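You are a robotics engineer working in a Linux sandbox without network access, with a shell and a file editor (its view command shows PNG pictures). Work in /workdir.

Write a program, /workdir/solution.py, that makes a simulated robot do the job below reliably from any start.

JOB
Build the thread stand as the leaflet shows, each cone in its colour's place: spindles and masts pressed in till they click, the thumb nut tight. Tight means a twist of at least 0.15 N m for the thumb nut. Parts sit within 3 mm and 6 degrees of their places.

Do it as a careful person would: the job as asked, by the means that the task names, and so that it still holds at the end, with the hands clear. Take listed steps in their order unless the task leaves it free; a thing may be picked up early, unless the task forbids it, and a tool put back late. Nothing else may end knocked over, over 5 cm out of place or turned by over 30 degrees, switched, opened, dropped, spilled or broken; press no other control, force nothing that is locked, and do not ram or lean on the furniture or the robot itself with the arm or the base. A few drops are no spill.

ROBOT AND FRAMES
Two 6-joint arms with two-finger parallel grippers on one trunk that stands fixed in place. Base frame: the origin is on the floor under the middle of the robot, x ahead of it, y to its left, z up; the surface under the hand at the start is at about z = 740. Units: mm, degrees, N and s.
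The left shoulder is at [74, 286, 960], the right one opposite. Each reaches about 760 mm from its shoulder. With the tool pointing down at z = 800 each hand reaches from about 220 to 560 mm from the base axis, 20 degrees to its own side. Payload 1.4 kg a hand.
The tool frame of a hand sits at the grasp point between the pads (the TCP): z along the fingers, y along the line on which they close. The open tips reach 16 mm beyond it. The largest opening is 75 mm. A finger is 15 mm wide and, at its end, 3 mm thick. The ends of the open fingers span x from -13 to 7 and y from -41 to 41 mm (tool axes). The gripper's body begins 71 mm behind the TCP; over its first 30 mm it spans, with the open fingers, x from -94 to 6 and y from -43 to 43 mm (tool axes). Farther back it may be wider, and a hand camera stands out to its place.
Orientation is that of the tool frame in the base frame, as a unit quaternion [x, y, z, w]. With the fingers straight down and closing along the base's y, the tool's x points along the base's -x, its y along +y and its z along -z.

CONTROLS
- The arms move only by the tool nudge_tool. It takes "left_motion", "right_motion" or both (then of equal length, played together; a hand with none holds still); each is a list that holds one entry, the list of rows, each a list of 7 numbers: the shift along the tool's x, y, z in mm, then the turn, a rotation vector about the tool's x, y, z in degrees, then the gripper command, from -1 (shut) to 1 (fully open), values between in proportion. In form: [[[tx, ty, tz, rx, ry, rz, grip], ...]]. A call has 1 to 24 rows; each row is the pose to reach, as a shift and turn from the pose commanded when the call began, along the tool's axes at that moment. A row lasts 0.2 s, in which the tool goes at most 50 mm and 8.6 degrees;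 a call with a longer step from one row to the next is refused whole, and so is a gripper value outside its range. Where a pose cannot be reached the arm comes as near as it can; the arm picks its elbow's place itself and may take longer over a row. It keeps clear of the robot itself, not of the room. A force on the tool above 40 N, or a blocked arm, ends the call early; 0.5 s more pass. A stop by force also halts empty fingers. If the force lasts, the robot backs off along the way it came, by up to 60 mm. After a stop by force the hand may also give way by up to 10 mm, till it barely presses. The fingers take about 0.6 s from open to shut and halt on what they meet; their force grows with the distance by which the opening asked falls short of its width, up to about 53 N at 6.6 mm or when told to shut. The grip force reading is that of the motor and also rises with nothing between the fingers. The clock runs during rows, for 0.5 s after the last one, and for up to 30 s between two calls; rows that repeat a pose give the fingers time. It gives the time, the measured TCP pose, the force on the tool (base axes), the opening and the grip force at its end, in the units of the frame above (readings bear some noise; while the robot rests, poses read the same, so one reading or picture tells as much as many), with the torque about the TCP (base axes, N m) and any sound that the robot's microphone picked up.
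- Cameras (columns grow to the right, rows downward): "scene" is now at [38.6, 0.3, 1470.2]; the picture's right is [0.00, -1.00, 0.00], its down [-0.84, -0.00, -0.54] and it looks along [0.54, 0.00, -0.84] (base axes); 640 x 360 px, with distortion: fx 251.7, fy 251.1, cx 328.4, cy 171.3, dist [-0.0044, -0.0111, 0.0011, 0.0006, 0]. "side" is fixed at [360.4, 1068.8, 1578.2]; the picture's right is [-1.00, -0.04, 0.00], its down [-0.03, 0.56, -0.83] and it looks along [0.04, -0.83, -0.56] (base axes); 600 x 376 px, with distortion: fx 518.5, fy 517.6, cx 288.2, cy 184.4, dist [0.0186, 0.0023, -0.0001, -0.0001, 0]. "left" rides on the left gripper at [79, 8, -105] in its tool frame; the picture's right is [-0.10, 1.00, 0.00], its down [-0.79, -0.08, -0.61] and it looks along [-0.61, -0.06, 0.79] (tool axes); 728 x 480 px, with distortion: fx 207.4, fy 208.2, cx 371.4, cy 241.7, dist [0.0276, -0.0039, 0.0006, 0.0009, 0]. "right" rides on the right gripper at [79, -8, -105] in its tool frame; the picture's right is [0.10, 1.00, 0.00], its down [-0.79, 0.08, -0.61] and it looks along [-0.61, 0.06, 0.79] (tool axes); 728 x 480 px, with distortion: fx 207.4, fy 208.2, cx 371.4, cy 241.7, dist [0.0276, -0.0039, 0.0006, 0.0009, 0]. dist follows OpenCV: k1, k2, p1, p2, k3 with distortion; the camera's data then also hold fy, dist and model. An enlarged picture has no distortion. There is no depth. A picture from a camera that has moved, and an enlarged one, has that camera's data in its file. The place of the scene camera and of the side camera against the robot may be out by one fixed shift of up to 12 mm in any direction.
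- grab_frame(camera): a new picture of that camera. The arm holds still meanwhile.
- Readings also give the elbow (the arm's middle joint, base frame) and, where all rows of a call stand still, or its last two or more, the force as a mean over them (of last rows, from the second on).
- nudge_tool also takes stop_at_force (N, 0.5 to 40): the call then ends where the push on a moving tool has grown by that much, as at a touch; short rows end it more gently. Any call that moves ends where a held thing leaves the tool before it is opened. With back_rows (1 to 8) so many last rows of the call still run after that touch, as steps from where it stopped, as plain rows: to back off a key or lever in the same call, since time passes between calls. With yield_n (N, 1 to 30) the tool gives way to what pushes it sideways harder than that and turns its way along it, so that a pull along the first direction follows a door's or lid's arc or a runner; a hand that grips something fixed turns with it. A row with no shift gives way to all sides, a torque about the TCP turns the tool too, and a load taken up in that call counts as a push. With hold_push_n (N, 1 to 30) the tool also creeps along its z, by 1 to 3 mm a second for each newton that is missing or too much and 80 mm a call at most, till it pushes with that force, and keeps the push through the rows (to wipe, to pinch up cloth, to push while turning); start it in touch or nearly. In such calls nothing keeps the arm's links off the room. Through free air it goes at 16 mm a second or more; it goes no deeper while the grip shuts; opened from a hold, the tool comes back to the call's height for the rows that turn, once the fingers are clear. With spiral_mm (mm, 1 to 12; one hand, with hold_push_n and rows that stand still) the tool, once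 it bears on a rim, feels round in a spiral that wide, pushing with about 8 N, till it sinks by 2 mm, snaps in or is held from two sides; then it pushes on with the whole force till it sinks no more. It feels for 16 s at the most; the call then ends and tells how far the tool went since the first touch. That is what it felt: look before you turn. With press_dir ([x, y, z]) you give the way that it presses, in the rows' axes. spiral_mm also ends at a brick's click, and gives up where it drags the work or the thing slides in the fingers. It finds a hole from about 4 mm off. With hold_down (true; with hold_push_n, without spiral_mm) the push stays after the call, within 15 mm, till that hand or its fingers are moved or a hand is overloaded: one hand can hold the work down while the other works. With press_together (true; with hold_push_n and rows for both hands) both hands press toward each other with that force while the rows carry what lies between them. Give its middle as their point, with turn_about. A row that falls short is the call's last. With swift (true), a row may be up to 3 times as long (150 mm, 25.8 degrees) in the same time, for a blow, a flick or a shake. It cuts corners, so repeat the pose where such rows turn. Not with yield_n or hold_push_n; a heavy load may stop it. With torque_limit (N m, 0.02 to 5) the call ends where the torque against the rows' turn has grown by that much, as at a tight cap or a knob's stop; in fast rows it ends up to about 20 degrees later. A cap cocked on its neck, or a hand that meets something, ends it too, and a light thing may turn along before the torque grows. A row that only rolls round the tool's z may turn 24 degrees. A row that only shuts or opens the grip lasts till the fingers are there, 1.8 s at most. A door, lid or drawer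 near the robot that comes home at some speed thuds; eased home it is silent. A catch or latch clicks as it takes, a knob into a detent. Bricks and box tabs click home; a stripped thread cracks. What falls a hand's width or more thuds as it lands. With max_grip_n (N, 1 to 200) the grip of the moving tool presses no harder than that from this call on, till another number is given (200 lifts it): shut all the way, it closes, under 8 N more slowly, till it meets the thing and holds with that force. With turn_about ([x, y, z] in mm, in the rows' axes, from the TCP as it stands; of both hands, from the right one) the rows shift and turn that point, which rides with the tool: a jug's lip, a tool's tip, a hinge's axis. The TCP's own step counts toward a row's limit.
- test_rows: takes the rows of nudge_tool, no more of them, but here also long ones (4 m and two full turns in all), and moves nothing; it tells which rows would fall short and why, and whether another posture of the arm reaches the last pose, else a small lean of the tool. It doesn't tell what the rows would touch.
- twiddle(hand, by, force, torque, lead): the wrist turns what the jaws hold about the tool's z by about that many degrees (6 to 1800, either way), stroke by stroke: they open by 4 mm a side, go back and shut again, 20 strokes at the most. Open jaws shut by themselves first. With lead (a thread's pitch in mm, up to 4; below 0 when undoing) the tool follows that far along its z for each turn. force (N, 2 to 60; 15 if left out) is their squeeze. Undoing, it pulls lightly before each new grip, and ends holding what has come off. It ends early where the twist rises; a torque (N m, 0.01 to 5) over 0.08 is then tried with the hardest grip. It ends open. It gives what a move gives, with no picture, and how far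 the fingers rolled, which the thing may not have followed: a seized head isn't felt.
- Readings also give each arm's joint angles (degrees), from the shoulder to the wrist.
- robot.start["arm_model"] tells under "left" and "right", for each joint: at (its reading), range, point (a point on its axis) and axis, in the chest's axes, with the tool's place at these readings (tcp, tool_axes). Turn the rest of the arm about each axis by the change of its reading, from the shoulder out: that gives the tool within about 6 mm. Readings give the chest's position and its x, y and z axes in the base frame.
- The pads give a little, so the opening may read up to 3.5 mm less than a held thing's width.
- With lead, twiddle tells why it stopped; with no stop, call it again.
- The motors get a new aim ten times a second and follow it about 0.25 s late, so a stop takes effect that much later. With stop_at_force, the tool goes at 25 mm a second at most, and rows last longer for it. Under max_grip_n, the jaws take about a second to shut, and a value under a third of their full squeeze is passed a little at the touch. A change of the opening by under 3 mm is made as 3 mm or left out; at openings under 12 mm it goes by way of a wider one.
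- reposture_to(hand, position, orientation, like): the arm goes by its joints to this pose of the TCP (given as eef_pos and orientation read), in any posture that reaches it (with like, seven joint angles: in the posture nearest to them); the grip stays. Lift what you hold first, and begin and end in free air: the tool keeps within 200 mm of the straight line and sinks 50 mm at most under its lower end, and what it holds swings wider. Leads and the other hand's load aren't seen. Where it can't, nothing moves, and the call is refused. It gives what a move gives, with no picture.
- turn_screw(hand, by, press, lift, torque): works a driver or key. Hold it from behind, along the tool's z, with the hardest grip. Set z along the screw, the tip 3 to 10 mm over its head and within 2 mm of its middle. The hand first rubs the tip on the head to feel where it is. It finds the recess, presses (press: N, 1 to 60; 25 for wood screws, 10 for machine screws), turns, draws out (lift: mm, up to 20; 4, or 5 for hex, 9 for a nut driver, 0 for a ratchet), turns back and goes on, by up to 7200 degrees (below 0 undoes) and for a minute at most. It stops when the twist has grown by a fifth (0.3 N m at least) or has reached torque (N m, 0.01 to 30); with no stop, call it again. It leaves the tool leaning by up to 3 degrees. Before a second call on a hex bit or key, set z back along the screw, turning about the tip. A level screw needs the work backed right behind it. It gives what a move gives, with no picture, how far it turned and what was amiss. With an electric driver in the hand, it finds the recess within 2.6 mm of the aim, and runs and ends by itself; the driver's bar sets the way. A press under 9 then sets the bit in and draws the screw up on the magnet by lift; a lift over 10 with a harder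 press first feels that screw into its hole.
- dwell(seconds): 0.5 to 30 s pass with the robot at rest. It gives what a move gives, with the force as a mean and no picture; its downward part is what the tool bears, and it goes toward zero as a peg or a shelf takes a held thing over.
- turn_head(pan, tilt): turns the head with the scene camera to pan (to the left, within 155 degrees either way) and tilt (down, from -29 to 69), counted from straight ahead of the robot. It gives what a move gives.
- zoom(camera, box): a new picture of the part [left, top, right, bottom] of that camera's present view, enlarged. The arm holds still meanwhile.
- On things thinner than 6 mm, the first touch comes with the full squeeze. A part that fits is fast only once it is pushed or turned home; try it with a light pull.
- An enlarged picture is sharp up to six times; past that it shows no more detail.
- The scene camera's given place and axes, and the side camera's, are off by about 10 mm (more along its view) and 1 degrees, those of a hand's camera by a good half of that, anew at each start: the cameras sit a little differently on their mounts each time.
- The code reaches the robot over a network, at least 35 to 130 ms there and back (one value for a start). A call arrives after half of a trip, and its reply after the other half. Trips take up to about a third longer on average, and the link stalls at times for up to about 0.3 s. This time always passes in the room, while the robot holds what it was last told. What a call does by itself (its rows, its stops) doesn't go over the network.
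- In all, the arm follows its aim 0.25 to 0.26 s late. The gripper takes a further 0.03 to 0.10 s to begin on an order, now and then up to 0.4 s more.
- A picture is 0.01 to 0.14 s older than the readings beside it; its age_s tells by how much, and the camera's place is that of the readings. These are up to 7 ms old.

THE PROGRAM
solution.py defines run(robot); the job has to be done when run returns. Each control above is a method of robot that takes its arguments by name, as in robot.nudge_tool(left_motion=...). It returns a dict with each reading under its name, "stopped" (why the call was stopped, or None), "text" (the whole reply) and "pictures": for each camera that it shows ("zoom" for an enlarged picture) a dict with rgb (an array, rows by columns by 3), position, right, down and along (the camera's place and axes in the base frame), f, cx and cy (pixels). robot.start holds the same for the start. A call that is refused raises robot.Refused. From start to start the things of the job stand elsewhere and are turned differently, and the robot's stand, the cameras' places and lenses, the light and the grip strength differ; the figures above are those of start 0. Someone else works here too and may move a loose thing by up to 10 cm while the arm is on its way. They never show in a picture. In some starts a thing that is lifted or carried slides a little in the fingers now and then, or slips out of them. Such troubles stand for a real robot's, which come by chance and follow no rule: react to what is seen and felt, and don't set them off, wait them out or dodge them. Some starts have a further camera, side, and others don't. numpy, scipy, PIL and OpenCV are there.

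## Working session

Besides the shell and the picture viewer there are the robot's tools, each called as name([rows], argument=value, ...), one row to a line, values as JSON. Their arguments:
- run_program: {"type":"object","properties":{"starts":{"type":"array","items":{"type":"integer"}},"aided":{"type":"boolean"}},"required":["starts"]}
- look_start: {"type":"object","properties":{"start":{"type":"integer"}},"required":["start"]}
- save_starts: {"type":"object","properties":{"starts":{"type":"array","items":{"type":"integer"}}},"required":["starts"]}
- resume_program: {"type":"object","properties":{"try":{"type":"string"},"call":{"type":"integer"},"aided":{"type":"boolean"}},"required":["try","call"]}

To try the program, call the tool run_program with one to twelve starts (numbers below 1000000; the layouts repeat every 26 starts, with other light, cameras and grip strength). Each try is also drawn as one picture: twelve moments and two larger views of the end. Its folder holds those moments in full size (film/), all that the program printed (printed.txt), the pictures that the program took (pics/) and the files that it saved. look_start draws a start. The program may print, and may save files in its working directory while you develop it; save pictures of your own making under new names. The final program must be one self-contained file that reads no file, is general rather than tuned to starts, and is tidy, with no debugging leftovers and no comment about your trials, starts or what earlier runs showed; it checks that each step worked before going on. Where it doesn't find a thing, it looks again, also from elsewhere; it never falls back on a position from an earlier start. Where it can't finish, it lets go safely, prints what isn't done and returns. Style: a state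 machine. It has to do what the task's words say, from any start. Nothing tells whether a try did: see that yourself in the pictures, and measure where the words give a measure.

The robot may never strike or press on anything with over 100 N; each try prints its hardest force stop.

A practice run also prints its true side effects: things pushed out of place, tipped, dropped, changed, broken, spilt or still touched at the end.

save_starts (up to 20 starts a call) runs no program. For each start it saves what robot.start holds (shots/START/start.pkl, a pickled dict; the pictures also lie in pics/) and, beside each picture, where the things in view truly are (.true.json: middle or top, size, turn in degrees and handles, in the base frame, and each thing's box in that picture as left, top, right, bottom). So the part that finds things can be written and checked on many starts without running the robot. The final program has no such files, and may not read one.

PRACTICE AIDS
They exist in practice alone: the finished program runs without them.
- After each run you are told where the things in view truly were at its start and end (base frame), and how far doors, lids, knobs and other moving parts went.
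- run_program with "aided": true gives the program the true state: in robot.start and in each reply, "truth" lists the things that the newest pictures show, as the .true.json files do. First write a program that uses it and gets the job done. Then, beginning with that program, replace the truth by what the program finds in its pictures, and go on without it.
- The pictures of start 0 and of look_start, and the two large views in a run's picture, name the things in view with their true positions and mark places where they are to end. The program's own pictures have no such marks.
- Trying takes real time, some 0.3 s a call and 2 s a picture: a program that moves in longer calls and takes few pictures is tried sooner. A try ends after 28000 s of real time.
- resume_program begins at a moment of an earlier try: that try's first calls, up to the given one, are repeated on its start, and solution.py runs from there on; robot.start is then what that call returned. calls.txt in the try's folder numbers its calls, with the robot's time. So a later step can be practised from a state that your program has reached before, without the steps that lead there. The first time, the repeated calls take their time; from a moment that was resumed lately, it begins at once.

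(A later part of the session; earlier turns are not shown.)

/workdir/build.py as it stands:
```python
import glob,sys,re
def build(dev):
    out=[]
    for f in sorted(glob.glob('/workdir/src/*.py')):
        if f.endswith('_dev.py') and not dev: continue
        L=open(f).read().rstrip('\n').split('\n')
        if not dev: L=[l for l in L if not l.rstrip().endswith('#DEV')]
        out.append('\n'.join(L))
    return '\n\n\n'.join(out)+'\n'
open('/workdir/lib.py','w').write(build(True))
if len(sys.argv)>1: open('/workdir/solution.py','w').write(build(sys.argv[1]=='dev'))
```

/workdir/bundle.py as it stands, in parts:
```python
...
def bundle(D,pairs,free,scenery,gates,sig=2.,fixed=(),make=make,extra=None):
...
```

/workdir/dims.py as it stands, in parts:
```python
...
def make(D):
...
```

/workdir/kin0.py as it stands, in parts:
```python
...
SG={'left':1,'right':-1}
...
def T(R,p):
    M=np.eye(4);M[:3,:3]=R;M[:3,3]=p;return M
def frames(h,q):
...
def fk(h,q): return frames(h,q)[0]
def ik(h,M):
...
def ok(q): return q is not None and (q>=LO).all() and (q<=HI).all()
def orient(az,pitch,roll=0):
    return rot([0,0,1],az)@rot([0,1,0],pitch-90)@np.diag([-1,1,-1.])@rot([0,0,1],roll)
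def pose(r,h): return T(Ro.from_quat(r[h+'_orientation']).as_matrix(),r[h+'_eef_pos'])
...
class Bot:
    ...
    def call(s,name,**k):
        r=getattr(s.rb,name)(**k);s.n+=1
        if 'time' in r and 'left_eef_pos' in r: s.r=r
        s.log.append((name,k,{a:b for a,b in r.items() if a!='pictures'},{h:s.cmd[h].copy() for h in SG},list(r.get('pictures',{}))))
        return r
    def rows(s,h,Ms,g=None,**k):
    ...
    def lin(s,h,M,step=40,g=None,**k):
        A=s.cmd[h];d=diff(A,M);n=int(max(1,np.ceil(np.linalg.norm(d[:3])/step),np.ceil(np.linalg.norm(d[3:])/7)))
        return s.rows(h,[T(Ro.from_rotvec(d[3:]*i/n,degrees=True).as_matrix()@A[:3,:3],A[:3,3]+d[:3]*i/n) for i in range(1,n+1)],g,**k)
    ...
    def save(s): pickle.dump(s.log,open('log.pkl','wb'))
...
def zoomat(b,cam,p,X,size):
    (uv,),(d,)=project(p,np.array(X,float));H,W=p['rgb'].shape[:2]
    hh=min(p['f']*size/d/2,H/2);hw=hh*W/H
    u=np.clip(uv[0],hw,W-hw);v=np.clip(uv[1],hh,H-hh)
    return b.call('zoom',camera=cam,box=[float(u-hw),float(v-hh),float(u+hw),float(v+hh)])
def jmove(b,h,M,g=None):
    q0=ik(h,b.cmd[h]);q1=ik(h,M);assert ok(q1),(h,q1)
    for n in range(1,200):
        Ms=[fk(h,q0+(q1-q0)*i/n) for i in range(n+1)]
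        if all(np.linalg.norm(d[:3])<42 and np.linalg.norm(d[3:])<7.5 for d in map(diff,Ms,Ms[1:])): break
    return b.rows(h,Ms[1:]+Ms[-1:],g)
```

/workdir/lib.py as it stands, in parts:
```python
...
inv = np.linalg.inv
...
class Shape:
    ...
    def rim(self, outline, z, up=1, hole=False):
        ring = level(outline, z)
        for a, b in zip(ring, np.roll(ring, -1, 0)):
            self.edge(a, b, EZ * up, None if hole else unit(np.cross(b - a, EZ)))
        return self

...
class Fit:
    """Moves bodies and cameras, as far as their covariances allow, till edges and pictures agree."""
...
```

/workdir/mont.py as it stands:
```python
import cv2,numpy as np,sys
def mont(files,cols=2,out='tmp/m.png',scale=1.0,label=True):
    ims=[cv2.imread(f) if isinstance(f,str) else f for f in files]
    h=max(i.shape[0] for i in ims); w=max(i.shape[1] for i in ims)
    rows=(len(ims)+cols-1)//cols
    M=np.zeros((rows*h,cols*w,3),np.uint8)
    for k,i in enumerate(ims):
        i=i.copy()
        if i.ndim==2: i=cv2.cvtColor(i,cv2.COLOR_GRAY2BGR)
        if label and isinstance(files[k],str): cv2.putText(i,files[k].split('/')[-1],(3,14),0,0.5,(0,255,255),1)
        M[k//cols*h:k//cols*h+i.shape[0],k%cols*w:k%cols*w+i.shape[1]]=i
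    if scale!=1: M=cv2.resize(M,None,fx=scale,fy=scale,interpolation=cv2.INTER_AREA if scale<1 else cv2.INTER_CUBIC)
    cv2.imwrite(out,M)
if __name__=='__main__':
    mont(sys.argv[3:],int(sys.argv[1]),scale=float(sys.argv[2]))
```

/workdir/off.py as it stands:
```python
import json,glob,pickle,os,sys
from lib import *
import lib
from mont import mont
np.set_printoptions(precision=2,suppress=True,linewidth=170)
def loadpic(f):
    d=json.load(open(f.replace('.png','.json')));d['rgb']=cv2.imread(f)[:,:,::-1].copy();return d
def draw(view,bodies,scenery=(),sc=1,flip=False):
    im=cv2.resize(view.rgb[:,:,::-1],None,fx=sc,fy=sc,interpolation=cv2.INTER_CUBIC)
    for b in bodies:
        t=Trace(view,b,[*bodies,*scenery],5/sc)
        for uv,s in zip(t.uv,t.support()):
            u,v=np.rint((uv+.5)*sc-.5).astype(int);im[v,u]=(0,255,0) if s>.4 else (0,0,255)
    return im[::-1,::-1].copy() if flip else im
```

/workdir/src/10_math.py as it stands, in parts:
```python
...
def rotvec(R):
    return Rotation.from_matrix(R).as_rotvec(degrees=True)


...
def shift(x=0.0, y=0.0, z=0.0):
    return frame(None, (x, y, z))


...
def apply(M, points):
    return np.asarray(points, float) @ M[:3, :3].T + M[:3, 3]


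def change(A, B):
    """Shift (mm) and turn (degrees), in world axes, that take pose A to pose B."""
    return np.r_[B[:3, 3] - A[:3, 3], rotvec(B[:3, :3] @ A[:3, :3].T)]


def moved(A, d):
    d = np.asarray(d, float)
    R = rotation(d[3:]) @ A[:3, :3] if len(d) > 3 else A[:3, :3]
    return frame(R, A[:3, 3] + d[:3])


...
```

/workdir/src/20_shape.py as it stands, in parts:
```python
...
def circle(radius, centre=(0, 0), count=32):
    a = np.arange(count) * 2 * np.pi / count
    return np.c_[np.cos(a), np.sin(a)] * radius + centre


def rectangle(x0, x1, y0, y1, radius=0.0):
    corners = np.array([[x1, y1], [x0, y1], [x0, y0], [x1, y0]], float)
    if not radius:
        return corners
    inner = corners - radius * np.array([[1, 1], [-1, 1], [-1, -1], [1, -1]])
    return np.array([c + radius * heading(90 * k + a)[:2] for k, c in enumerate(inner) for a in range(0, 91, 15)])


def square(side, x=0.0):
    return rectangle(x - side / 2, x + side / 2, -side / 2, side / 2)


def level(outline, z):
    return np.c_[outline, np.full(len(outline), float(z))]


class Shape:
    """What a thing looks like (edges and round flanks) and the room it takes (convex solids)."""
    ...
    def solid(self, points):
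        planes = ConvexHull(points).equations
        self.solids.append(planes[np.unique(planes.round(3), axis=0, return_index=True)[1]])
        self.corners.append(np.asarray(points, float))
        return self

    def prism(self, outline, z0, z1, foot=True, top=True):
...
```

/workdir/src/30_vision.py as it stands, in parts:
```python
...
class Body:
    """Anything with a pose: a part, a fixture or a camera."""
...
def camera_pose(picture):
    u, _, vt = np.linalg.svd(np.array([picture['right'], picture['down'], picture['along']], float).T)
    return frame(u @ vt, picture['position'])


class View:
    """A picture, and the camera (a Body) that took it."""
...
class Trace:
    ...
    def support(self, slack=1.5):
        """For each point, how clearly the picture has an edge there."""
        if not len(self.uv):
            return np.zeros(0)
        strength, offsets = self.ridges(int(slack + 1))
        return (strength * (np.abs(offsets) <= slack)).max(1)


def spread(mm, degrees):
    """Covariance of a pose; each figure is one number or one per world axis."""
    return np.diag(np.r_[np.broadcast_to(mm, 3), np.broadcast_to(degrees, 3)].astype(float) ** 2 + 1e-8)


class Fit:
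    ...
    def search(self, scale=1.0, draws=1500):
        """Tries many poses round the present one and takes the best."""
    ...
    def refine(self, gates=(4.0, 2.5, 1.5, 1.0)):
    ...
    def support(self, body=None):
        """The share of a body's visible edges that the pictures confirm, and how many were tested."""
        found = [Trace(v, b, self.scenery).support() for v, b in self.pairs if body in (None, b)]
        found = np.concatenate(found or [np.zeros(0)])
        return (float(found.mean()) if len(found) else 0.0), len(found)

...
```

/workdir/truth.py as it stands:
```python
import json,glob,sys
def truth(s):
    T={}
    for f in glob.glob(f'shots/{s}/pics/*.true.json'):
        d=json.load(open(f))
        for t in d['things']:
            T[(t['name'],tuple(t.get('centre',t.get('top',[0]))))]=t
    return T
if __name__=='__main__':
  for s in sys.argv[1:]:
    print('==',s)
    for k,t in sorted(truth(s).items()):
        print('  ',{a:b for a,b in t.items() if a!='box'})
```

View /workdir/tmp/m.png

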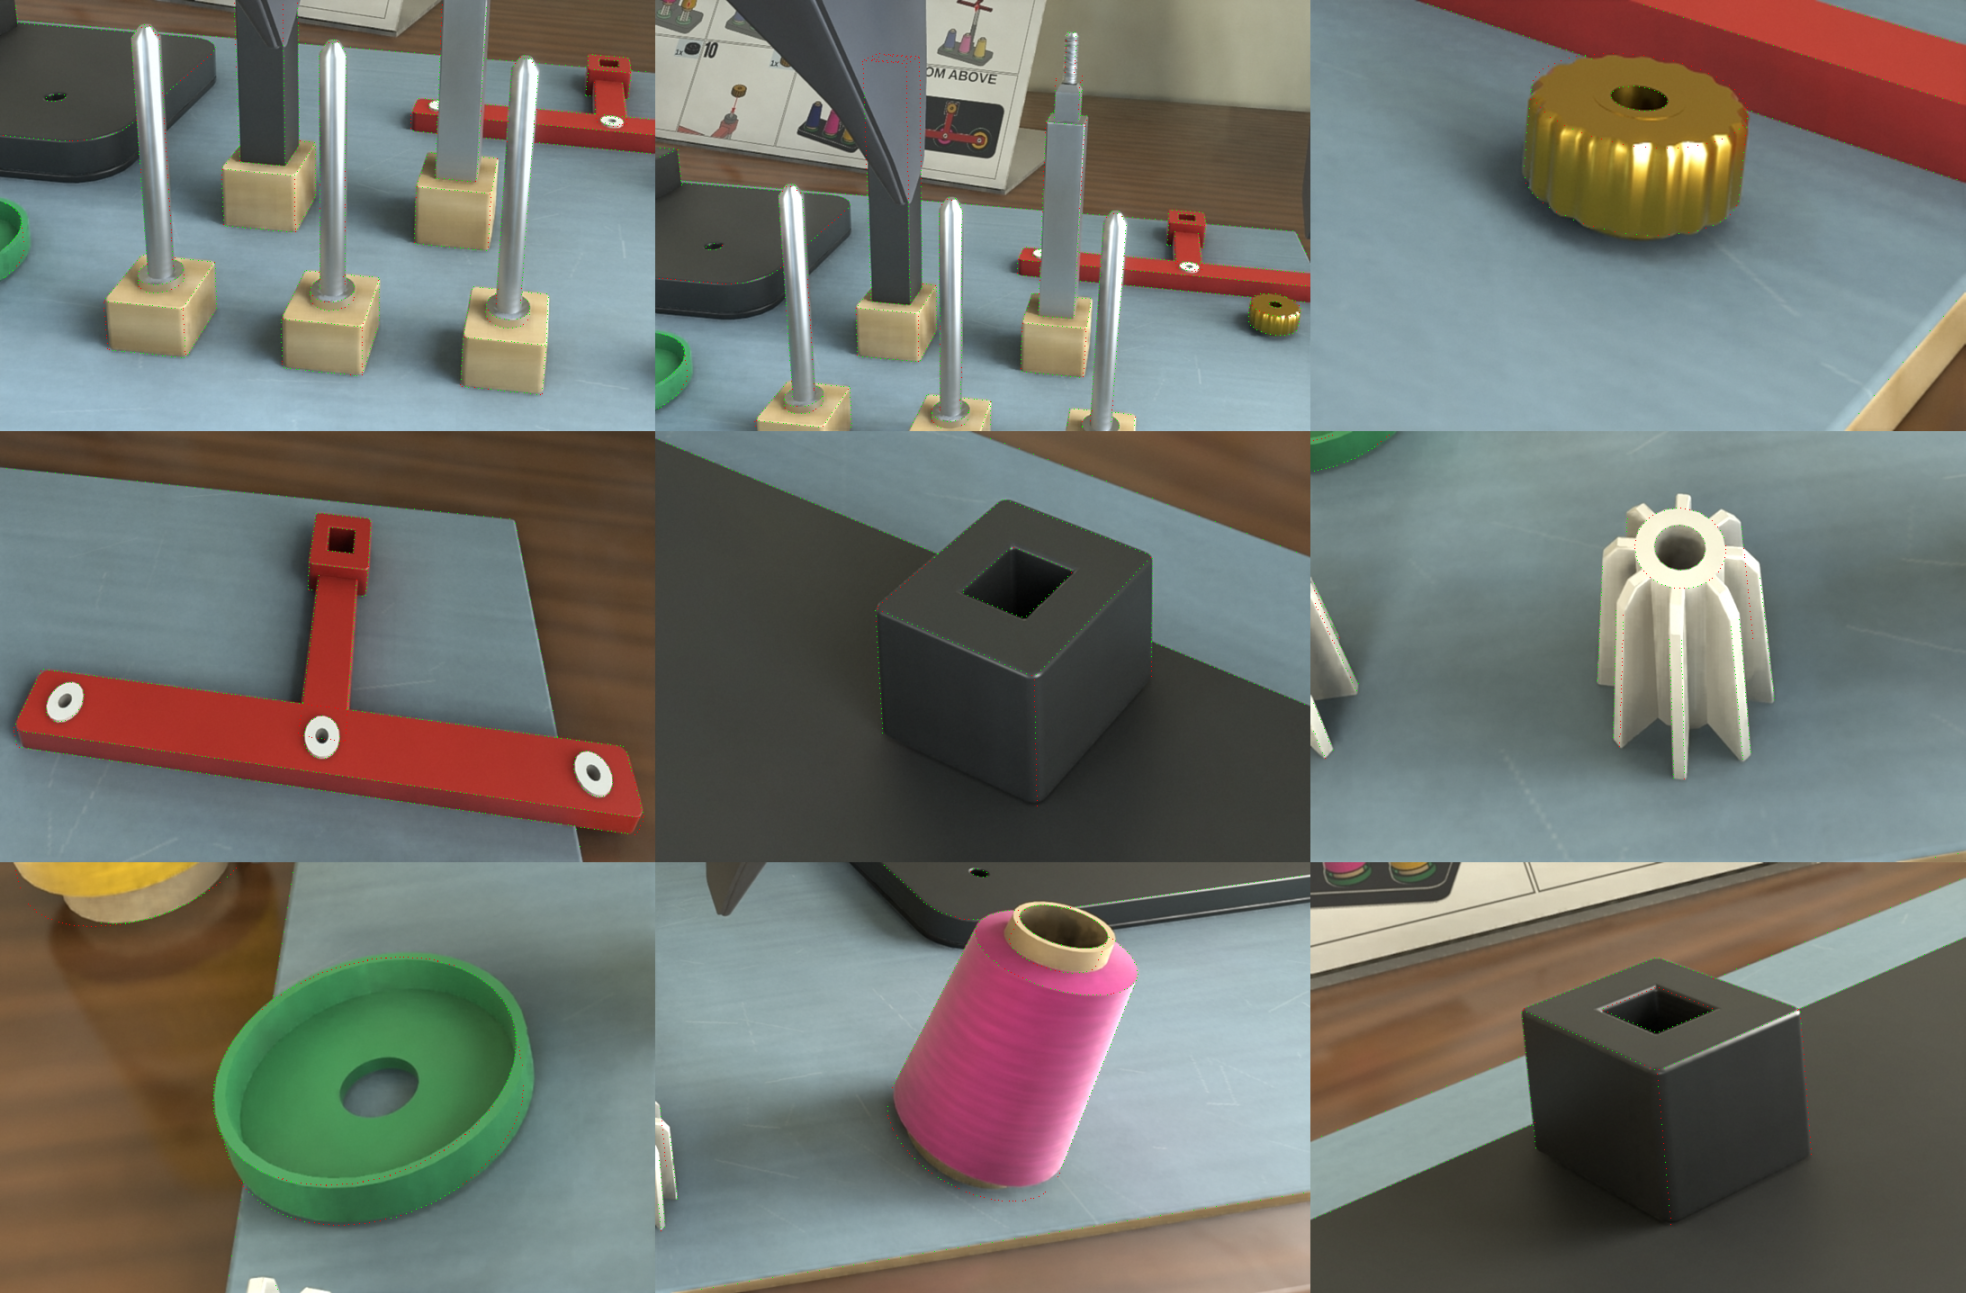

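```bash
cd /workdir
cat > solution.py <<'E'
import sys,os,time
sys.path.insert(0,'/workdir')
from kin0 import *
def run(robot):
    b=Bot(robot)
    rng=np.random.default_rng(int(robot.start['left_eef_pos'][0]*10))
    park={h:T(orient(35*SG[h],70),(330,500*SG[h],1030)) for h in SG}
    for h in SG:
        M=b.cmd[h].copy();M[2,3]=1010;b.lin(h,M);jmove(b,h,park[h])
    b.call('grab_frame',camera='scene')
    for h in SG:
        n=0
        while n<24:
            p=np.array([rng.uniform(330,720),SG[h]*rng.uniform(-80,450),rng.uniform(950,1060)])
            az=np.degrees(np.arctan2(p[1]-300*SG[h],p[0]-60))+rng.uniform(-45,45)
            M=T(orient(az,rng.uniform(30,90),rng.uniform(-90,90)*(n%3==0)),p)
            c=M@[79,0,-105,1]
            if not ok(ik(h,M)) or c[2]<945 or c[0]>600: continue
            q0=ik(h,b.cmd[h]);q1=ik(h,M)
            if min(min(F[2,3],(F@[79,0,-105,1])[2]) for F in [fk(h,q0+(q1-q0)*t) for t in np.linspace(0,1,12)])<935: continue
            jmove(b,h,M);b.call('grab_frame',camera=h);n+=1
        jmove(b,h,park[h])
    if abs(robot.start['left_eef_pos'][1]-450)<3:
        jmove(b,'left',T(orient(-60,35),(450,150,1020)))
        for az,t,roll,g in [(30,30,0,1),(30,30,0,0),(30,30,0,-1),(30,30,90,1),(30,30,90,-1),(30,30,-90,1),(70,30,0,1),(10,60,0,1)]:
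            jmove(b,'right',T(orient(az,t,roll),(540,-40,1010)),g);b.rows('right',[b.cmd['right']]*3)
            pic=b.call('grab_frame',camera='left')['pictures']['left'];zoomat(b,'left',pic,(b.cmd['right']@[0,0,-35,1])[:3],170)
            pic=b.call('grab_frame',camera='right')['pictures']['right'];zoomat(b,'right',pic,(b.cmd['right']@[0,0,-15,1])[:3],90)
    b.save()
E
```

```text
(no output)
```

run_program(starts=[1,5,14], aided=true)

```text
start 1: the program crashed; ended at 183 s after 147 calls; force stops 0; side effects: none; picture: runs/008_start1/film.png
truly, at the start (base frame, mm): cone dish middle [503.0, 395.0, 754.0], turned 61.0 degrees; cone holder middle [514.0, 306.0, 771.0], turned -113.0 degrees; navy thread cone middle [676.0, 207.0, 801.0], turned 72.0 degrees; cone dish middle [712.0, 342.0, 751.0], turned -7.0 degrees; cone holder middle [410.0, 318.0, 771.0], turned -15.0 degrees; pink thread cone middle [411.0, 186.0, 801.0], turned -107.0 degrees; cone dish middle [450.0, -99.0, 754.0], turned 82.0 degrees; cone holder middle [420.0, 400.0, 771.0], turned 134.0 degrees; yellow thread cone middle [597.0, 459.0, 792.0], turned -64.0 degrees; thread guide middle [630.0, -341.0, 757.0], turned -91.0 degrees; spacer collar middle [430.0, -365.0, 761.0], turned -90.0 degrees; spindle middle [430.0, -190.0, 802.0], turned -90.0 degrees; spindle middle [430.0, -245.0, 802.0], turned -90.0 degrees; spindle middle [430.0, -300.0, 802.0], turned -90.0 degrees; black mast middle [505.0, -200.0, 818.0], turned -90.0 degrees; silver mast middle [505.0, -275.0, 826.0], turned -90.0 degrees
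truly, at the end (base frame, mm): cone dish middle [503.0, 395.0, 754.0], turned 61.0 degrees; cone holder middle [514.0, 306.0, 771.0], turned -113.0 degrees; navy thread cone middle [676.0, 207.0, 801.0], turned 72.0 degrees; cone dish middle [712.0, 342.0, 751.0], turned -7.0 degrees; cone holder middle [410.0, 318.0, 771.0], turned -15.0 degrees; pink thread cone middle [411.0, 186.0, 801.0], turned -107.0 degrees; cone dish middle [450.0, -99.0, 754.0], turned 82.0 degrees; cone holder middle [420.0, 400.0, 771.0], turned 134.0 degrees; yellow thread cone middle [597.0, 459.0, 792.0], turned -64.0 degrees; thread guide middle [630.0, -341.0, 757.0], turned -91.0 degrees; spacer collar middle [430.0, -365.0, 761.0], turned -90.0 degrees; spindle middle [430.0, -190.0, 802.0], turned -90.0 degrees; spindle middle [430.0, -245.0, 802.0], turned -90.0 degrees; spindle middle [430.0, -300.0, 802.0], turned -90.0 degrees; black mast middle [505.0, -200.0, 818.0], turned -90.0 degrees; silver mast middle [505.0, -275.0, 826.0], turned -90.0 degrees
Traceback (most recent call last):
  File "solution.py", line 26, in run
    jmove(b,'right',T(orient(az,t,roll),(540,-40,1010)),g);b.rows('right',[b.cmd['right']]*3)
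    ~~~~~^^^^^^^^^^^^^^^^^^^^^^^^^^^^^^^^^^^^^^^^^^^^^^^^^
  File "/workdir/kin0.py", line 80, in jmove
    q0=ik(h,b.cmd[h]);q1=ik(h,M);assert ok(q1),(h,q1)
                                        ~~^^^^
AssertionError: ('right', None)

start 5: the program ran to its end; ended at 147 s after 103 calls; force stops 0; side effects: none; picture: runs/008_start5/film.png
truly, at the start (base frame, mm): cone dish middle [367.0, 380.0, 745.0], turned 106.0 degrees; cone holder middle [422.0, 260.0, 771.0], turned -176.0 degrees; navy thread cone middle [500.0, 98.0, 801.0], turned 73.0 degrees; cone dish middle [684.0, 293.0, 745.0], turned -74.0 degrees; cone holder middle [418.0, -110.0, 771.0], turned -61.0 degrees; pink thread cone middle [350.0, 256.0, 801.0], turned -76.0 degrees; cone dish middle [386.0, -11.0, 754.0], turned 28.0 degrees; cone holder middle [575.0, 158.0, 771.0], turned 23.0 degrees; yellow thread cone middle [578.0, 309.0, 801.0], turned 84.0 degrees; thread guide middle [598.0, -388.0, 757.0], turned -94.0 degrees; spacer collar middle [380.0, -465.0, 761.0], turned -90.0 degrees; spindle middle [380.0, -290.0, 802.0], turned -90.0 degrees; spindle middle [380.0, -345.0, 802.0], turned -90.0 degrees; spindle middle [380.0, -400.0, 802.0], turned -90.0 degrees; black mast middle [455.0, -300.0, 818.0], turned -90.0 degrees; silver mast middle [455.0, -375.0, 826.0], turned -90.0 degrees
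truly, at the end (base frame, mm): cone dish middle [367.0, 380.0, 745.0], turned 106.0 degrees; cone holder middle [422.0, 260.0, 771.0], turned -176.0 degrees; navy thread cone middle [500.0, 98.0, 801.0], turned 73.0 degrees; cone dish middle [684.0, 293.0, 745.0], turned -74.0 degrees; cone holder middle [418.0, -110.0, 771.0], turned -61.0 degrees; pink thread cone middle [350.0, 256.0, 801.0], turned -76.0 degrees; cone dish middle [386.0, -11.0, 754.0], turned 28.0 degrees; cone holder middle [575.0, 158.0, 771.0], turned 23.0 degrees; yellow thread cone middle [578.0, 309.0, 801.0], turned 84.0 degrees; thread guide middle [598.0, -388.0, 757.0], turned -94.0 degrees; spacer collar middle [380.0, -465.0, 761.0], turned -90.0 degrees; spindle middle [380.0, -290.0, 802.0], turned -90.0 degrees; spindle middle [380.0, -345.0, 802.0], turned -90.0 degrees; spindle middle [380.0, -400.0, 802.0], turned -90.0 degrees; black mast middle [455.0, -300.0, 818.0], turned -90.0 degrees; silver mast middle [455.0, -375.0, 826.0], turned -90.0 degrees

start 14: the program ran to its end; ended at 154 s after 103 calls; force stops 0; side effects: none; picture: runs/008_start14/film.png
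truly, at the start (base frame, mm): cone dish middle [430.0, 186.0, 754.0], turned 170.0 degrees; cone holder middle [395.0, 274.0, 771.0], turned 58.0 degrees; navy thread cone middle [465.0, 10.0, 801.0], turned 179.0 degrees; cone dish middle [517.0, 377.0, 753.0], turned -6.0 degrees; cone holder middle [379.0, 53.0, 771.0], turned -123.0 degrees; pink thread cone middle [674.0, 142.0, 801.0], turned -148.0 degrees; cone dish middle [609.0, 287.0, 754.0], turned 95.0 degrees; cone holder middle [441.0, -127.0, 771.0], turned -112.0 degrees; yellow thread cone middle [787.0, 356.0, 762.0], turned -104.0 degrees; thread guide middle [657.0, -368.0, 757.0], turned -163.0 degrees; spacer collar middle [430.0, -415.0, 761.0], turned -90.0 degrees; spindle middle [430.0, -240.0, 802.0], turned -90.0 degrees; spindle middle [430.0, -295.0, 802.0], turned -90.0 degrees; spindle middle [430.0, -350.0, 802.0], turned -90.0 degrees; black mast middle [505.0, -250.0, 818.0], turned -90.0 degrees; silver mast middle [505.0, -325.0, 826.0], turned -90.0 degrees
truly, at the end (base frame, mm): cone dish middle [430.0, 186.0, 754.0], turned 170.0 degrees; cone holder middle [395.0, 274.0, 771.0], turned 58.0 degrees; navy thread cone middle [465.0, 10.0, 801.0], turned 179.0 degrees; cone dish middle [517.0, 377.0, 753.0], turned -6.0 degrees; cone holder middle [379.0, 53.0, 771.0], turned -123.0 degrees; pink thread cone middle [674.0, 142.0, 801.0], turned -148.0 degrees; cone dish middle [609.0, 287.0, 754.0], turned 95.0 degrees; cone holder middle [441.0, -127.0, 771.0], turned -112.0 degrees; yellow thread cone middle [787.0, 356.0, 762.0], turned -104.0 degrees; thread guide middle [657.0, -368.0, 757.0], turned -163.0 degrees; spacer collar middle [430.0, -415.0, 761.0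], turned -90.0 degrees; spindle middle [430.0, -240.0, 802.0], turned -90.0 degrees; spindle middle [430.0, -295.0, 802.0], turned -90.0 degrees; spindle middle [430.0, -350.0, 802.0], turned -90.0 degrees; black mast middle [505.0, -250.0, 818.0], turned -90.0 degrees; silver mast middle [505.0, -325.0, 826.0], turned -90.0 degrees
```

```bash
cd /workdir; cat > src/25_parts.py <<'E'
MAT_TOP = 749.0
TABLE_TOP = 740.0
PLATE_TOP = 19.2
SOCKET_X, SOCKET_TOP = 67.0, 44.5
PITCH_Y = 85.0


def base_shape():
    shape = Shape().prism(rectangle(-39.1, 89.8, -130, 130, 20), 2, PLATE_TOP, foot=False)
    shape.prism(square(31.0, SOCKET_X), PLATE_TOP, SOCKET_TOP, foot=False)
    for y in (-PITCH_Y, 0, PITCH_Y):
        shape.rim(circle(4.2, (0, y), 20), PLATE_TOP, hole=True)
    return shape.rim(square(12.55, SOCKET_X), SOCKET_TOP, hole=True)


def mat_shape():
    outline = rectangle(-159.8, 159.8, -420, 420)
    return Shape(2.5).rim(outline, 0, hole=True).solid(np.vstack([level(outline, -9), level(outline, -0.5)]))


SHAPES = {
    'mat': mat_shape(),
    'base': base_shape(),
}
E
python3 build.py; cat > t4.py <<'E'
from off import *
from dims import *
import kin0
for s in (0,1,2,26,27):
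    d=pickle.load(open(f'shots/{s}/start.pkl','rb'))
    for h in('left','right'):
        p=d['pictures'][h];M=inv(kin0.pose(d,h))@camera_pose(p);print(s,h,M[:3,3],rotvec(M[:3,:3]),p['f'],p['cx'],p['cy'],p['rgb'].shape,d['pictures']['scene']['f'],d['pictures']['scene']['rgb'].shape)
D=pickle.load(open('tmp/b.pkl','rb'))[0];D.update(c0=7,c1r=27,smr=3,dr=29,dri=27)
S=make(D);S.update(lib.SHAPES);lib.SHAPES.update(S)
from truth import truth
out={}
for s,(mx,my) in [(1,(505,-200)),(5,(455,-300)),(14,(505,-250))]:
    B=[Body('mat',shift(mx+29.2,my+200.2,749)),Body('base',shift(mx+45.4,my+200,749))]
    for k in range(3): B+=[Body('spindle',shift(mx-75,my+10-55*k,753)),Body('block',shift(mx-75,my+10-55*k,749))]
    B+=[Body('black',shift(mx,my,752)),Body('silver',shift(mx,my-75,752)),Body('mblock',shift(mx,my,749)),Body('mblock',shift(mx,my-75,749))]
    B+=[Body('cone',shift(*t['centre'][:2],t['foot_top_z'][0])) for t in truth(s).values() if 'thread cone' in t['name'] and not t['tilt']]
    d=pickle.load(open(f'shots/{s}/start.pkl','rb'))
    for h in('left','right'):
        mount=inv(kin0.pose(d,h))@camera_pose(d['pictures'][h]);R=[];guess=None
        for f in sorted(glob.glob(f'runs/008_start{s}/pics/*_{h}.png'))[1:25]:
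            p=loadpic(f);e=Body('eye',camera_pose(p));read=e.pose.copy();v=View(p,e);pairs=[(v,b) for b in B]
            if R: e.pose=read@inv(good[0])@good[1]
            best=None
            for sp in ([spread(4,1.2)] if R else [])+[spread(5,3)]:
                Fit(pairs,{e:sp}).search(draws=3000)
                F=Fit(pairs,{e:spread(3,1)}).search().refine();sup=F.support()
                if sup[0]>.65: break
            if sup[0]>.65 and sup[1]>200:
                good=(read,e.pose);R.append((kin0.ik(h,read@inv(mount)),read,e.pose.copy(),F.cov))
        out[s,h]=(mount,R);print(s,h,len(R))
pickle.dump(out,open('tmp/kin.pkl','wb'))
E
time python3 t4.py; cat > t5.py <<'E'
from off import *
import kin0
from scipy.optimize import least_squares
out=pickle.load(open('tmp/kin.pkl','rb'))
def grav(h,q):
    M,fr=kin0.frames(h,q);m=[(1.5,(fr[1][0]+fr[2][0])/2,2),(1.,(fr[2][0]+fr[3][0])/2,3),(.45,fr[3][0],3),(.4,fr[4][0],5),(.7,apply(M,[-40,0,-100]),6)]
    return np.array([sum(np.cross((c-p)/1000,[0,0,-9.81*w])@a for w,c,k in m if k>j) for j,(p,a) in enumerate(fr)])
for (s,h),(mount,R) in out.items():
  for mode in (0,1,2):
    G=[grav(h,r[0]) for r in R]
    def model(x,k):
        q=R[k][0];dq=x[:6]+(x[18:24]*G[k] if mode else 0)+(x[24:30]*np.tanh(G[k]/.05) if mode>1 else 0)
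        return moved(shift(60,0,960),x[12:18])@shift(-60,0,-960)@kin0.fk(h,q+dq)@mount@moved(np.eye(4),x[6:12])
    pr=np.r_[[2]*6,[4]*3,[.6]*3,[.5]*3,[.02]*3,[.3]*6,[1]*6]
    W=[np.linalg.cholesky(inv(r[3]+spread(.3,.1))).T for r in R]
    f=lambda x:np.r_[np.concatenate([W[k]@change(model(x,k),R[k][2]) for k in range(len(R))]),x/pr]
    x=least_squares(f,np.zeros(30),loss='soft_l1').x
    E=np.array([change(model(x,k),R[k][2]) for k in range(len(R))])
    print(s,h,mode,'rms',np.sqrt(np.median(E**2,0))*1.48,*(('off',x[:6],'mnt',x[6:12],'\n     g',x[18:24],'b',x[24:30]) if mode else ()))
E
python3 t5.py
```

```text
0 left [  79.15    6.96 -104.81] [-28.47 -31.4   91.74] 207.4 371.4 241.7 (480, 728, 3) 251.7 (360, 640, 3)
0 right [  80.22   -6.28 -104.61] [-30.52 -27.77  81.13] 207.4 371.4 241.7 (480, 728, 3) 251.7 (360, 640, 3)
1 left [  79.66    8.42 -105.13] [-28.42 -31.37  91.82] 207.4 371.4 241.7 (480, 728, 3) 308.0 (360, 640, 3)
1 right [  77.28   -8.02 -104.95] [-30.55 -27.72  81.14] 207.4 371.4 241.7 (480, 728, 3) 308.0 (360, 640, 3)
2 left [  79.19    7.17 -105.07] [-28.4  -31.39  91.81] 207.4 371.4 241.7 (480, 728, 3) 272.1 (360, 640, 3)
2 right [  80.08   -6.23 -104.98] [-30.56 -27.76  81.15] 207.4 371.4 241.7 (480, 728, 3) 272.1 (360, 640, 3)
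26 left [  79.54    8.42 -105.1 ] [-28.5  -31.34  91.79] 207.4 371.4 241.7 (480, 728, 3) 279.9 (360, 640, 3)
26 right [  77.5    -8.94 -104.73] [-30.59 -27.78  81.03] 207.4 371.4 241.7 (480, 728, 3) 279.9 (360, 640, 3)
27 left [  78.39    7.41 -105.03] [-28.46 -31.46  91.82] 207.4 371.4 241.7 (480, 728, 3) 271.7 (360, 640, 3)
27 right [  81.02   -7.95 -104.78] [-30.54 -27.83  81.11] 207.4 371.4 241.7 (480, 728, 3) 271.7 (360, 640, 3)
1 left 19
1 right 19
5 left 15
5 right 22
14 left 18
14 right 17
1 left 0 rms [0.86 0.89 1.07 0.41 0.25 0.12]
1 left 1 rms [0.91 1.25 1.37 0.42 0.22 0.11] off [ 0.92 -0.32  0.71 -0.21  3.18 -1.16] mnt [ 1.33  0.83 -4.67 -0.19  0.09  0.1 ] 
     g [-0.    0.05 -0.04  0.03  0.2  -0.01] b [0. 0. 0. 0. 0. 0.]
1 left 2 rms [0.96 1.16 1.36 0.45 0.21 0.09] off [ 0.91 -0.29  0.57 -0.09  3.18 -1.16] mnt [ 1.33  0.73 -4.46 -0.2   0.1   0.11] 
     g [-0.    0.05 -0.03  0.05  0.06 -0.  ] b [ 0.   -0.07  0.14 -0.11  0.05 -0.11]
1 right 0 rms [0.57 0.75 1.11 0.22 0.15 0.11]
1 right 1 rms [0.49 0.73 0.95 0.21 0.11 0.11] off [ 0.23 -0.56  1.03 -0.51  0.66  0.45] mnt [ 2.15 -2.98 -2.36  0.01  0.08  0.  ] 
     g [ 0.    0.05 -0.11  0.25  0.05  0.02] b [0. 0. 0. 0. 0. 0.]
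1 right 2 rms [0.47 0.71 1.05 0.25 0.11 0.11] off [ 0.24 -0.45  0.84 -0.41  0.67  0.47] mnt [ 2.1  -3.15 -2.41  0.01  0.09  0.01] 
     g [-0.    0.05 -0.12  0.28  0.11  0.  ] b [ 0.   -0.11  0.2  -0.1  -0.01  0.3 ]
5 left 0 rms [1.1  0.8  1.26 0.41 0.21 0.17]
5 left 1 rms [0.95 1.24 1.27 0.43 0.18 0.17] off [ 0.42 -0.2   1.19  1.73  2.31 -5.07] mnt [ 2.38 -0.25 -9.58  0.16  0.17  0.22] 
     g [ 0.    0.04 -0.16  0.46  0.15 -0.  ] b [0. 0. 0. 0. 0. 0.]
5 left 2 rms [1.08 1.12 1.34 0.43 0.17 0.14] off [ 0.44 -0.19  0.71  1.68  2.32 -5.06] mnt [ 2.32 -0.31 -9.32  0.16  0.15  0.21] 
     g [ 0.    0.04 -0.1   0.3   0.01 -0.  ] b [ 0.   -0.05  0.17  0.15  0.06 -0.13]
5 right 0 rms [0.85 0.61 1.03 0.4  0.15 0.15]
5 right 1 rms [0.93 0.89 1.05 0.43 0.13 0.15] off [ 0.36  0.01 -0.01  0.43  2.06 -1.45] mnt [-2.95 -3.26 -0.72 -0.41 -0.43 -0.28] 
     g [-0.    0.03  0.    0.05  0.23  0.01] b [0. 0. 0. 0. 0. 0.]
5 right 2 rms [0.97 0.9  1.04 0.43 0.13 0.17] off [ 0.37  0.01  0.07  0.42  2.08 -1.44] mnt [-3.01 -3.39 -0.55 -0.47 -0.42 -0.27] 
     g [ 0.    0.03 -0.01  0.06  0.05 -0.  ] b [-0.    0.    0.02  0.05  0.08  0.04]
real	0m17.396s
user	0m33.426s
sys	0m0.260s
Traceback (most recent call last):
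  File "/workdir/t5.py", line 10, in <module>
    G=[grav(h,r[0]) for r in R]
       ~~~~^^^^^^^^
  File "/workdir/t5.py", line 6, in grav
    M,fr=kin0.frames(h,q);m=[(1.5,(fr[1][0]+fr[2][0])/2,2),(1.,(fr[2][0]+fr[3][0])/2,3),(.45,fr[3][0],3),(.4,fr[4][0],5),(.7,apply(M,[-40,0,-100]),6)]
         ~~~~~~~~~~~^^^^^
  File "/workdir/kin0.py", line 14, in frames
    for p,a,d in zip(P,A,np.array(q)-[0,0,90,90,90,0]):
                         ~~~~~~~~~~~^~~~~~~~~~~~~~~~~
TypeError: unsupported operand type(s) for -: 'NoneType' and 'int'
```

```bash
cd /workdir; python3 - <<'E'
import re
s=open('t5.py').read()
s=s.replace("  for mode in (0,1,2):","  R=[r for r in R if r[0] is not None]\n  for mode in (1,2):")
s=s.replace("np.tanh(G[k]/.05)","np.sign(R[k][0]-R[k-1][0])*(k>0)")
s=s.replace("    print(s,h,mode","""    if mode==2 and s==5 and h=='left':
      for k in range(len(R)):
        q=R[k][0];Jq=np.array([change(kin0.fk(h,q),kin0.fk(h,q+.01*e))*100 for e in np.eye(6)]).T;A=model(x,k)@inv(mount);Bm=R[k][2]@inv(mount)
        print(q.round(),G[k][[3,4,5]],np.linalg.solve(Jq,change(A,Bm)))
    print(s,h,mode""").replace("*(('off',x[:6],'mnt',x[6:12],'\\n     g',x[18:24],'b',x[24:30]) if mode else ())","*(('g',x[18:24],'b',x[24:30]) if mode>1 else ())")
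open('t5.py','w').write(s)
E
python3 t5.py; ls runs/008_start1/pics/*png | tail -30 | xargs -n1 basename | tr '\n' ' '
```

```text
1 left 1 rms [0.91 1.25 1.37 0.42 0.22 0.11]
1 left 2 rms [1.02 1.14 1.41 0.42 0.2  0.12] g [ 0.    0.05 -0.05  0.06  0.19 -0.  ] b [-0.02 -0.06 -0.03  0.    0.01  0.01]
1 right 1 rms [0.49 0.73 0.95 0.21 0.11 0.11]
1 right 2 rms [0.5  0.61 0.82 0.19 0.1  0.1 ] g [ 0.    0.05 -0.11  0.24  0.11  0.02] b [ 0.03  0.01 -0.   -0.01  0.05 -0.01]
5 left 1 rms [0.95 1.24 1.27 0.43 0.18 0.17]
[48. 17. 88. 47. 93.  6.] [ 0.55 -0.02  0.  ] [ 0.07  0.2  -0.44  0.54  0.44 -0.02]
[ 27.  16.  96.  39. 110. -29.] [ 0.59 -0.15  0.01] [ 0.03  0.17 -0.3   0.25 -0.02 -0.03]
[ 44.  33.  52.  77. 105.  75.] [ 0.37 -0.09 -0.01] [ 0.2  -0.03  0.11 -0.06  0.21  0.08]
[ 15.  38.  58.  84.  90. -32.] [-0.01 -0.02  0.  ] [-0.08 -0.06  0.04 -0.09 -0.12 -0.11]
[ 18. -12. 118.  42. 104.  21.] [ 0.65 -0.09  0.  ] [-0.23  0.03  0.07 -0.05 -0.26  0.14]
[17. 20. 89. 22. 74. 21.] [ 0.92  0.09 -0.01] [ 0.13  0.01 -0.39  0.49  0.31  0.07]
[-11.   2.  87.  74.  70. -47.] [ 0.36  0.13 -0.  ] [ 0.02 -1.27  2.49 -1.82 -0.23  0.17]
[ 21.  -1.  98.  64. 108.  42.] [ 0.38 -0.12  0.  ] [-0.77  0.45 -0.52  0.08 -0.73 -0.56]
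[-19.  46.  30.  85.  77. -35.] [0.37 0.08 0.  ] [-0.08  0.29 -0.38  0.2  -0.11  0.24]
[ 30. -13. 134.   3.  80.  -6.] [ 1.02  0.04 -0.  ] [ 0.25 -0.23  0.    0.33  0.4  -0.08]
[ 34.  29.  82.  15.  57. -21.] [0.95 0.14 0.  ] [-0.14  0.71 -1.53  1.42 -0.11 -0.62]
[ 39. -11. 125.  24. 119.  16.] [ 0.79 -0.16  0.  ] [ 0.03 -0.34  0.69 -0.75  0.03 -0.31]
[-11.   2.  90.  61.  96.  12.] [ 0.54 -0.04  0.  ] [-0.46 -0.4   1.05 -0.82 -0.62  0.04]
[ 28.  -7. 117.  31.  63. -30.] [0.73 0.15 0.  ] [ 0.44 -0.03  0.09 -0.08  0.54 -0.01]
[  9. -16. 111.  41. 104.  14.] [ 0.84 -0.07 -0.  ] [-0.53  0.45 -0.17 -0.3  -0.79 -0.15]
5 left 2 rms [0.92 1.04 1.04 0.4  0.16 0.17] g [-0.    0.01 -0.15  0.43  0.09 -0.01] b [-0.11 -0.   -0.04  0.04  0.02 -0.03]
5 right 1 rms [0.93 0.89 1.05 0.43 0.13 0.15]
5 right 2 rms [0.96 0.98 0.98 0.45 0.13 0.11] g [-0.    0.03  0.03  0.05  0.19  0.01] b [-0.08 -0.03 -0.02 -0.   -0.03 -0.07]
14 left 1 rms [1.22 0.94 0.45 0.1  0.12 0.14]
14 left 2 rms [1.05 0.87 0.52 0.13 0.09 0.11] g [0.   0.06 0.16 0.02 0.39 0.01] b [-0.06 -0.   -0.   -0.    0.   -0.02]
14 right 1 rms [0.71 0.68 0.95 0.16 0.15 0.1 ]
14 right 2 rms [0.67 0.58 0.86 0.12 0.15 0.09] g [-0.    0.03 -0.01  0.3   0.03  0.  ] b [-0.04  0.01  0.01  0.01 -0.07  0.01]
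122_right.png 124_right.png 130_left.png 131_zoom.png 132_right.png 133_zoom.png 136_left.png 137_zoom.png 139_right.png 140_zoom.png 143_left.png 144_zoom.png 145_right.png 146_zoom.png 149_left.png 150_zoom.png 151_right.png 152_zoom.png 156_left.png 157_zoom.png 158_right.png 159_zoom.png 164_left.png 165_zoom.png 166_right.png 167_zoom.png 170_left.png 171_zoom.png 172_right.png 173_zoom.png 
```

```bash
cd /workdir; cat > t5.py <<'E'
from off import *
import kin0
from scipy.optimize import least_squares
out=pickle.load(open('tmp/kin.pkl','rb'))
def grav(h,q):
    M,fr=kin0.frames(h,q);m=[(1.5,(fr[1][0]+fr[2][0])/2,2),(1.,(fr[2][0]+fr[3][0])/2,3),(.45,fr[3][0],3),(.4,fr[4][0],5),(.7,apply(M,[-40,0,-100]),6)]
    return np.array([sum(np.cross((c-p)/1000,[0,0,-9.81*w])@a for w,c,k in m if k>j) for j,(p,a) in enumerate(fr)])
for (s,h),(mount,R) in out.items():
  R=[r for r in R if r[0] is not None]
  for mode in ('gain','base','gain+base'):
    G=[grav(h,r[0]) for r in R]
    def model(x,k):
        q=R[k][0];dq=x[:6]+x[18:24]*G[k]+x[24:30]*np.radians(q-[0,20,90,50,90,0])
        return moved(shift(60,300*kin0.SG[h],960),x[12:18])@shift(-60,-300*kin0.SG[h],-960)@kin0.fk(h,q+dq)@mount@moved(np.eye(4),x[6:12])
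    pr=np.r_[[2]*6,[4]*3,[.6]*3,[3 if 'base' in mode else .3]*3,[.5 if 'base' in mode else .01]*3,[.3]*6,[1 if 'gain' in mode else .001]*6]
    W=[np.linalg.cholesky(inv(r[3]+spread(.3,.1))).T for r in R]
    f=lambda x:np.r_[np.concatenate([W[k]@change(model(x,k),R[k][2]) for k in range(len(R))]),x/pr]
    x=least_squares(f,np.zeros(30),loss='soft_l1').x
    E=np.array([change(model(x,k),R[k][2]) for k in range(len(R))])
    print(s,h,mode,'rms',np.sqrt(np.median(E**2,0))*1.48,*(('\n   base',x[12:18],'g',x[18:24],'b',x[24:30]) if '+' in mode else ()))
E
python3 t5.py; python3 - <<'E'
from mont import *
P='runs/008_start1/pics/'
mont([cv2.imread(P+f'{i:03d}_zoom.png')[::-1,::-1] for i in (131,144,150,165,171,133,140,146)],3,scale=0.8)
E
```

```text
1 left gain rms [1.56 1.09 1.52 0.4  0.22 0.14]
1 left base rms [0.85 0.94 0.74 0.09 0.18 0.15]
1 left gain+base rms [1.12 1.18 0.93 0.09 0.22 0.11] 
   base [ 1.9  -4.58 -1.45 -0.19 -1.15 -0.05] g [ 0.   -0.   -0.02  0.11  0.05 -0.  ] b [-0.01  0.19 -0.15 -0.15 -0.37  0.04]
1 right gain rms [0.39 0.69 0.93 0.24 0.11 0.11]
1 right base rms [0.6  0.47 0.51 0.09 0.1  0.1 ]
1 right gain+base rms [0.44 0.44 0.34 0.07 0.11 0.1 ] 
   base [-3.01 -0.08 -0.03  0.12 -0.95  0.02] g [ 0.    0.07 -0.    0.16  0.01  0.02] b [-0.06 -0.28 -0.1  -0.12 -0.36 -0.02]
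5 left gain rms [0.73 1.06 1.4  0.39 0.15 0.12]
5 left base rms [0.92 0.93 0.54 0.17 0.18 0.14]
5 left gain+base rms [0.8  0.87 0.86 0.11 0.19 0.09] 
   base [ 8.22 -6.82 -0.99 -0.25 -0.86 -0.03] g [-0.    0.01 -0.13  0.45  0.01  0.01] b [ 0.14  0.12 -0.22 -0.22 -0.47  0.12]
5 right gain rms [0.99 0.91 0.99 0.39 0.17 0.12]
5 right base rms [0.5  0.68 0.64 0.09 0.11 0.14]
5 right gain+base rms [0.57 0.53 0.59 0.12 0.07 0.14] 
   base [ 4.18  4.67 -1.7   0.28 -1.18  0.03] g [-0.    0.04 -0.01  0.06  0.02  0.02] b [ 0.02 -0.02 -0.04 -0.17 -0.37  0.02]
14 left gain rms [1.18 1.34 0.88 0.12 0.18 0.15]
14 left base rms [0.92 0.8  0.3  0.08 0.08 0.12]
14 left gain+base rms [1.01 0.77 0.29 0.07 0.08 0.11] 
   base [-5.3   0.1  -0.02 -0.08 -0.6  -0.01] g [ 0.    0.07  0.16 -0.01  0.04  0.  ] b [-0.08 -0.11 -0.01 -0.07 -0.32 -0.01]
14 right gain rms [0.59 0.78 1.02 0.12 0.14 0.09]
14 right base rms [0.8  0.75 0.75 0.07 0.08 0.11]
14 right gain+base rms [0.62 0.55 0.46 0.07 0.12 0.07] 
   base [-0.28 -0.02 -0.21  0.11 -0.52 -0.  ] g [ 0.    0.1  -0.03  0.35  0.03  0.  ] b [-0.16 -0.4   0.05 -0.   -0.32  0.06]
```

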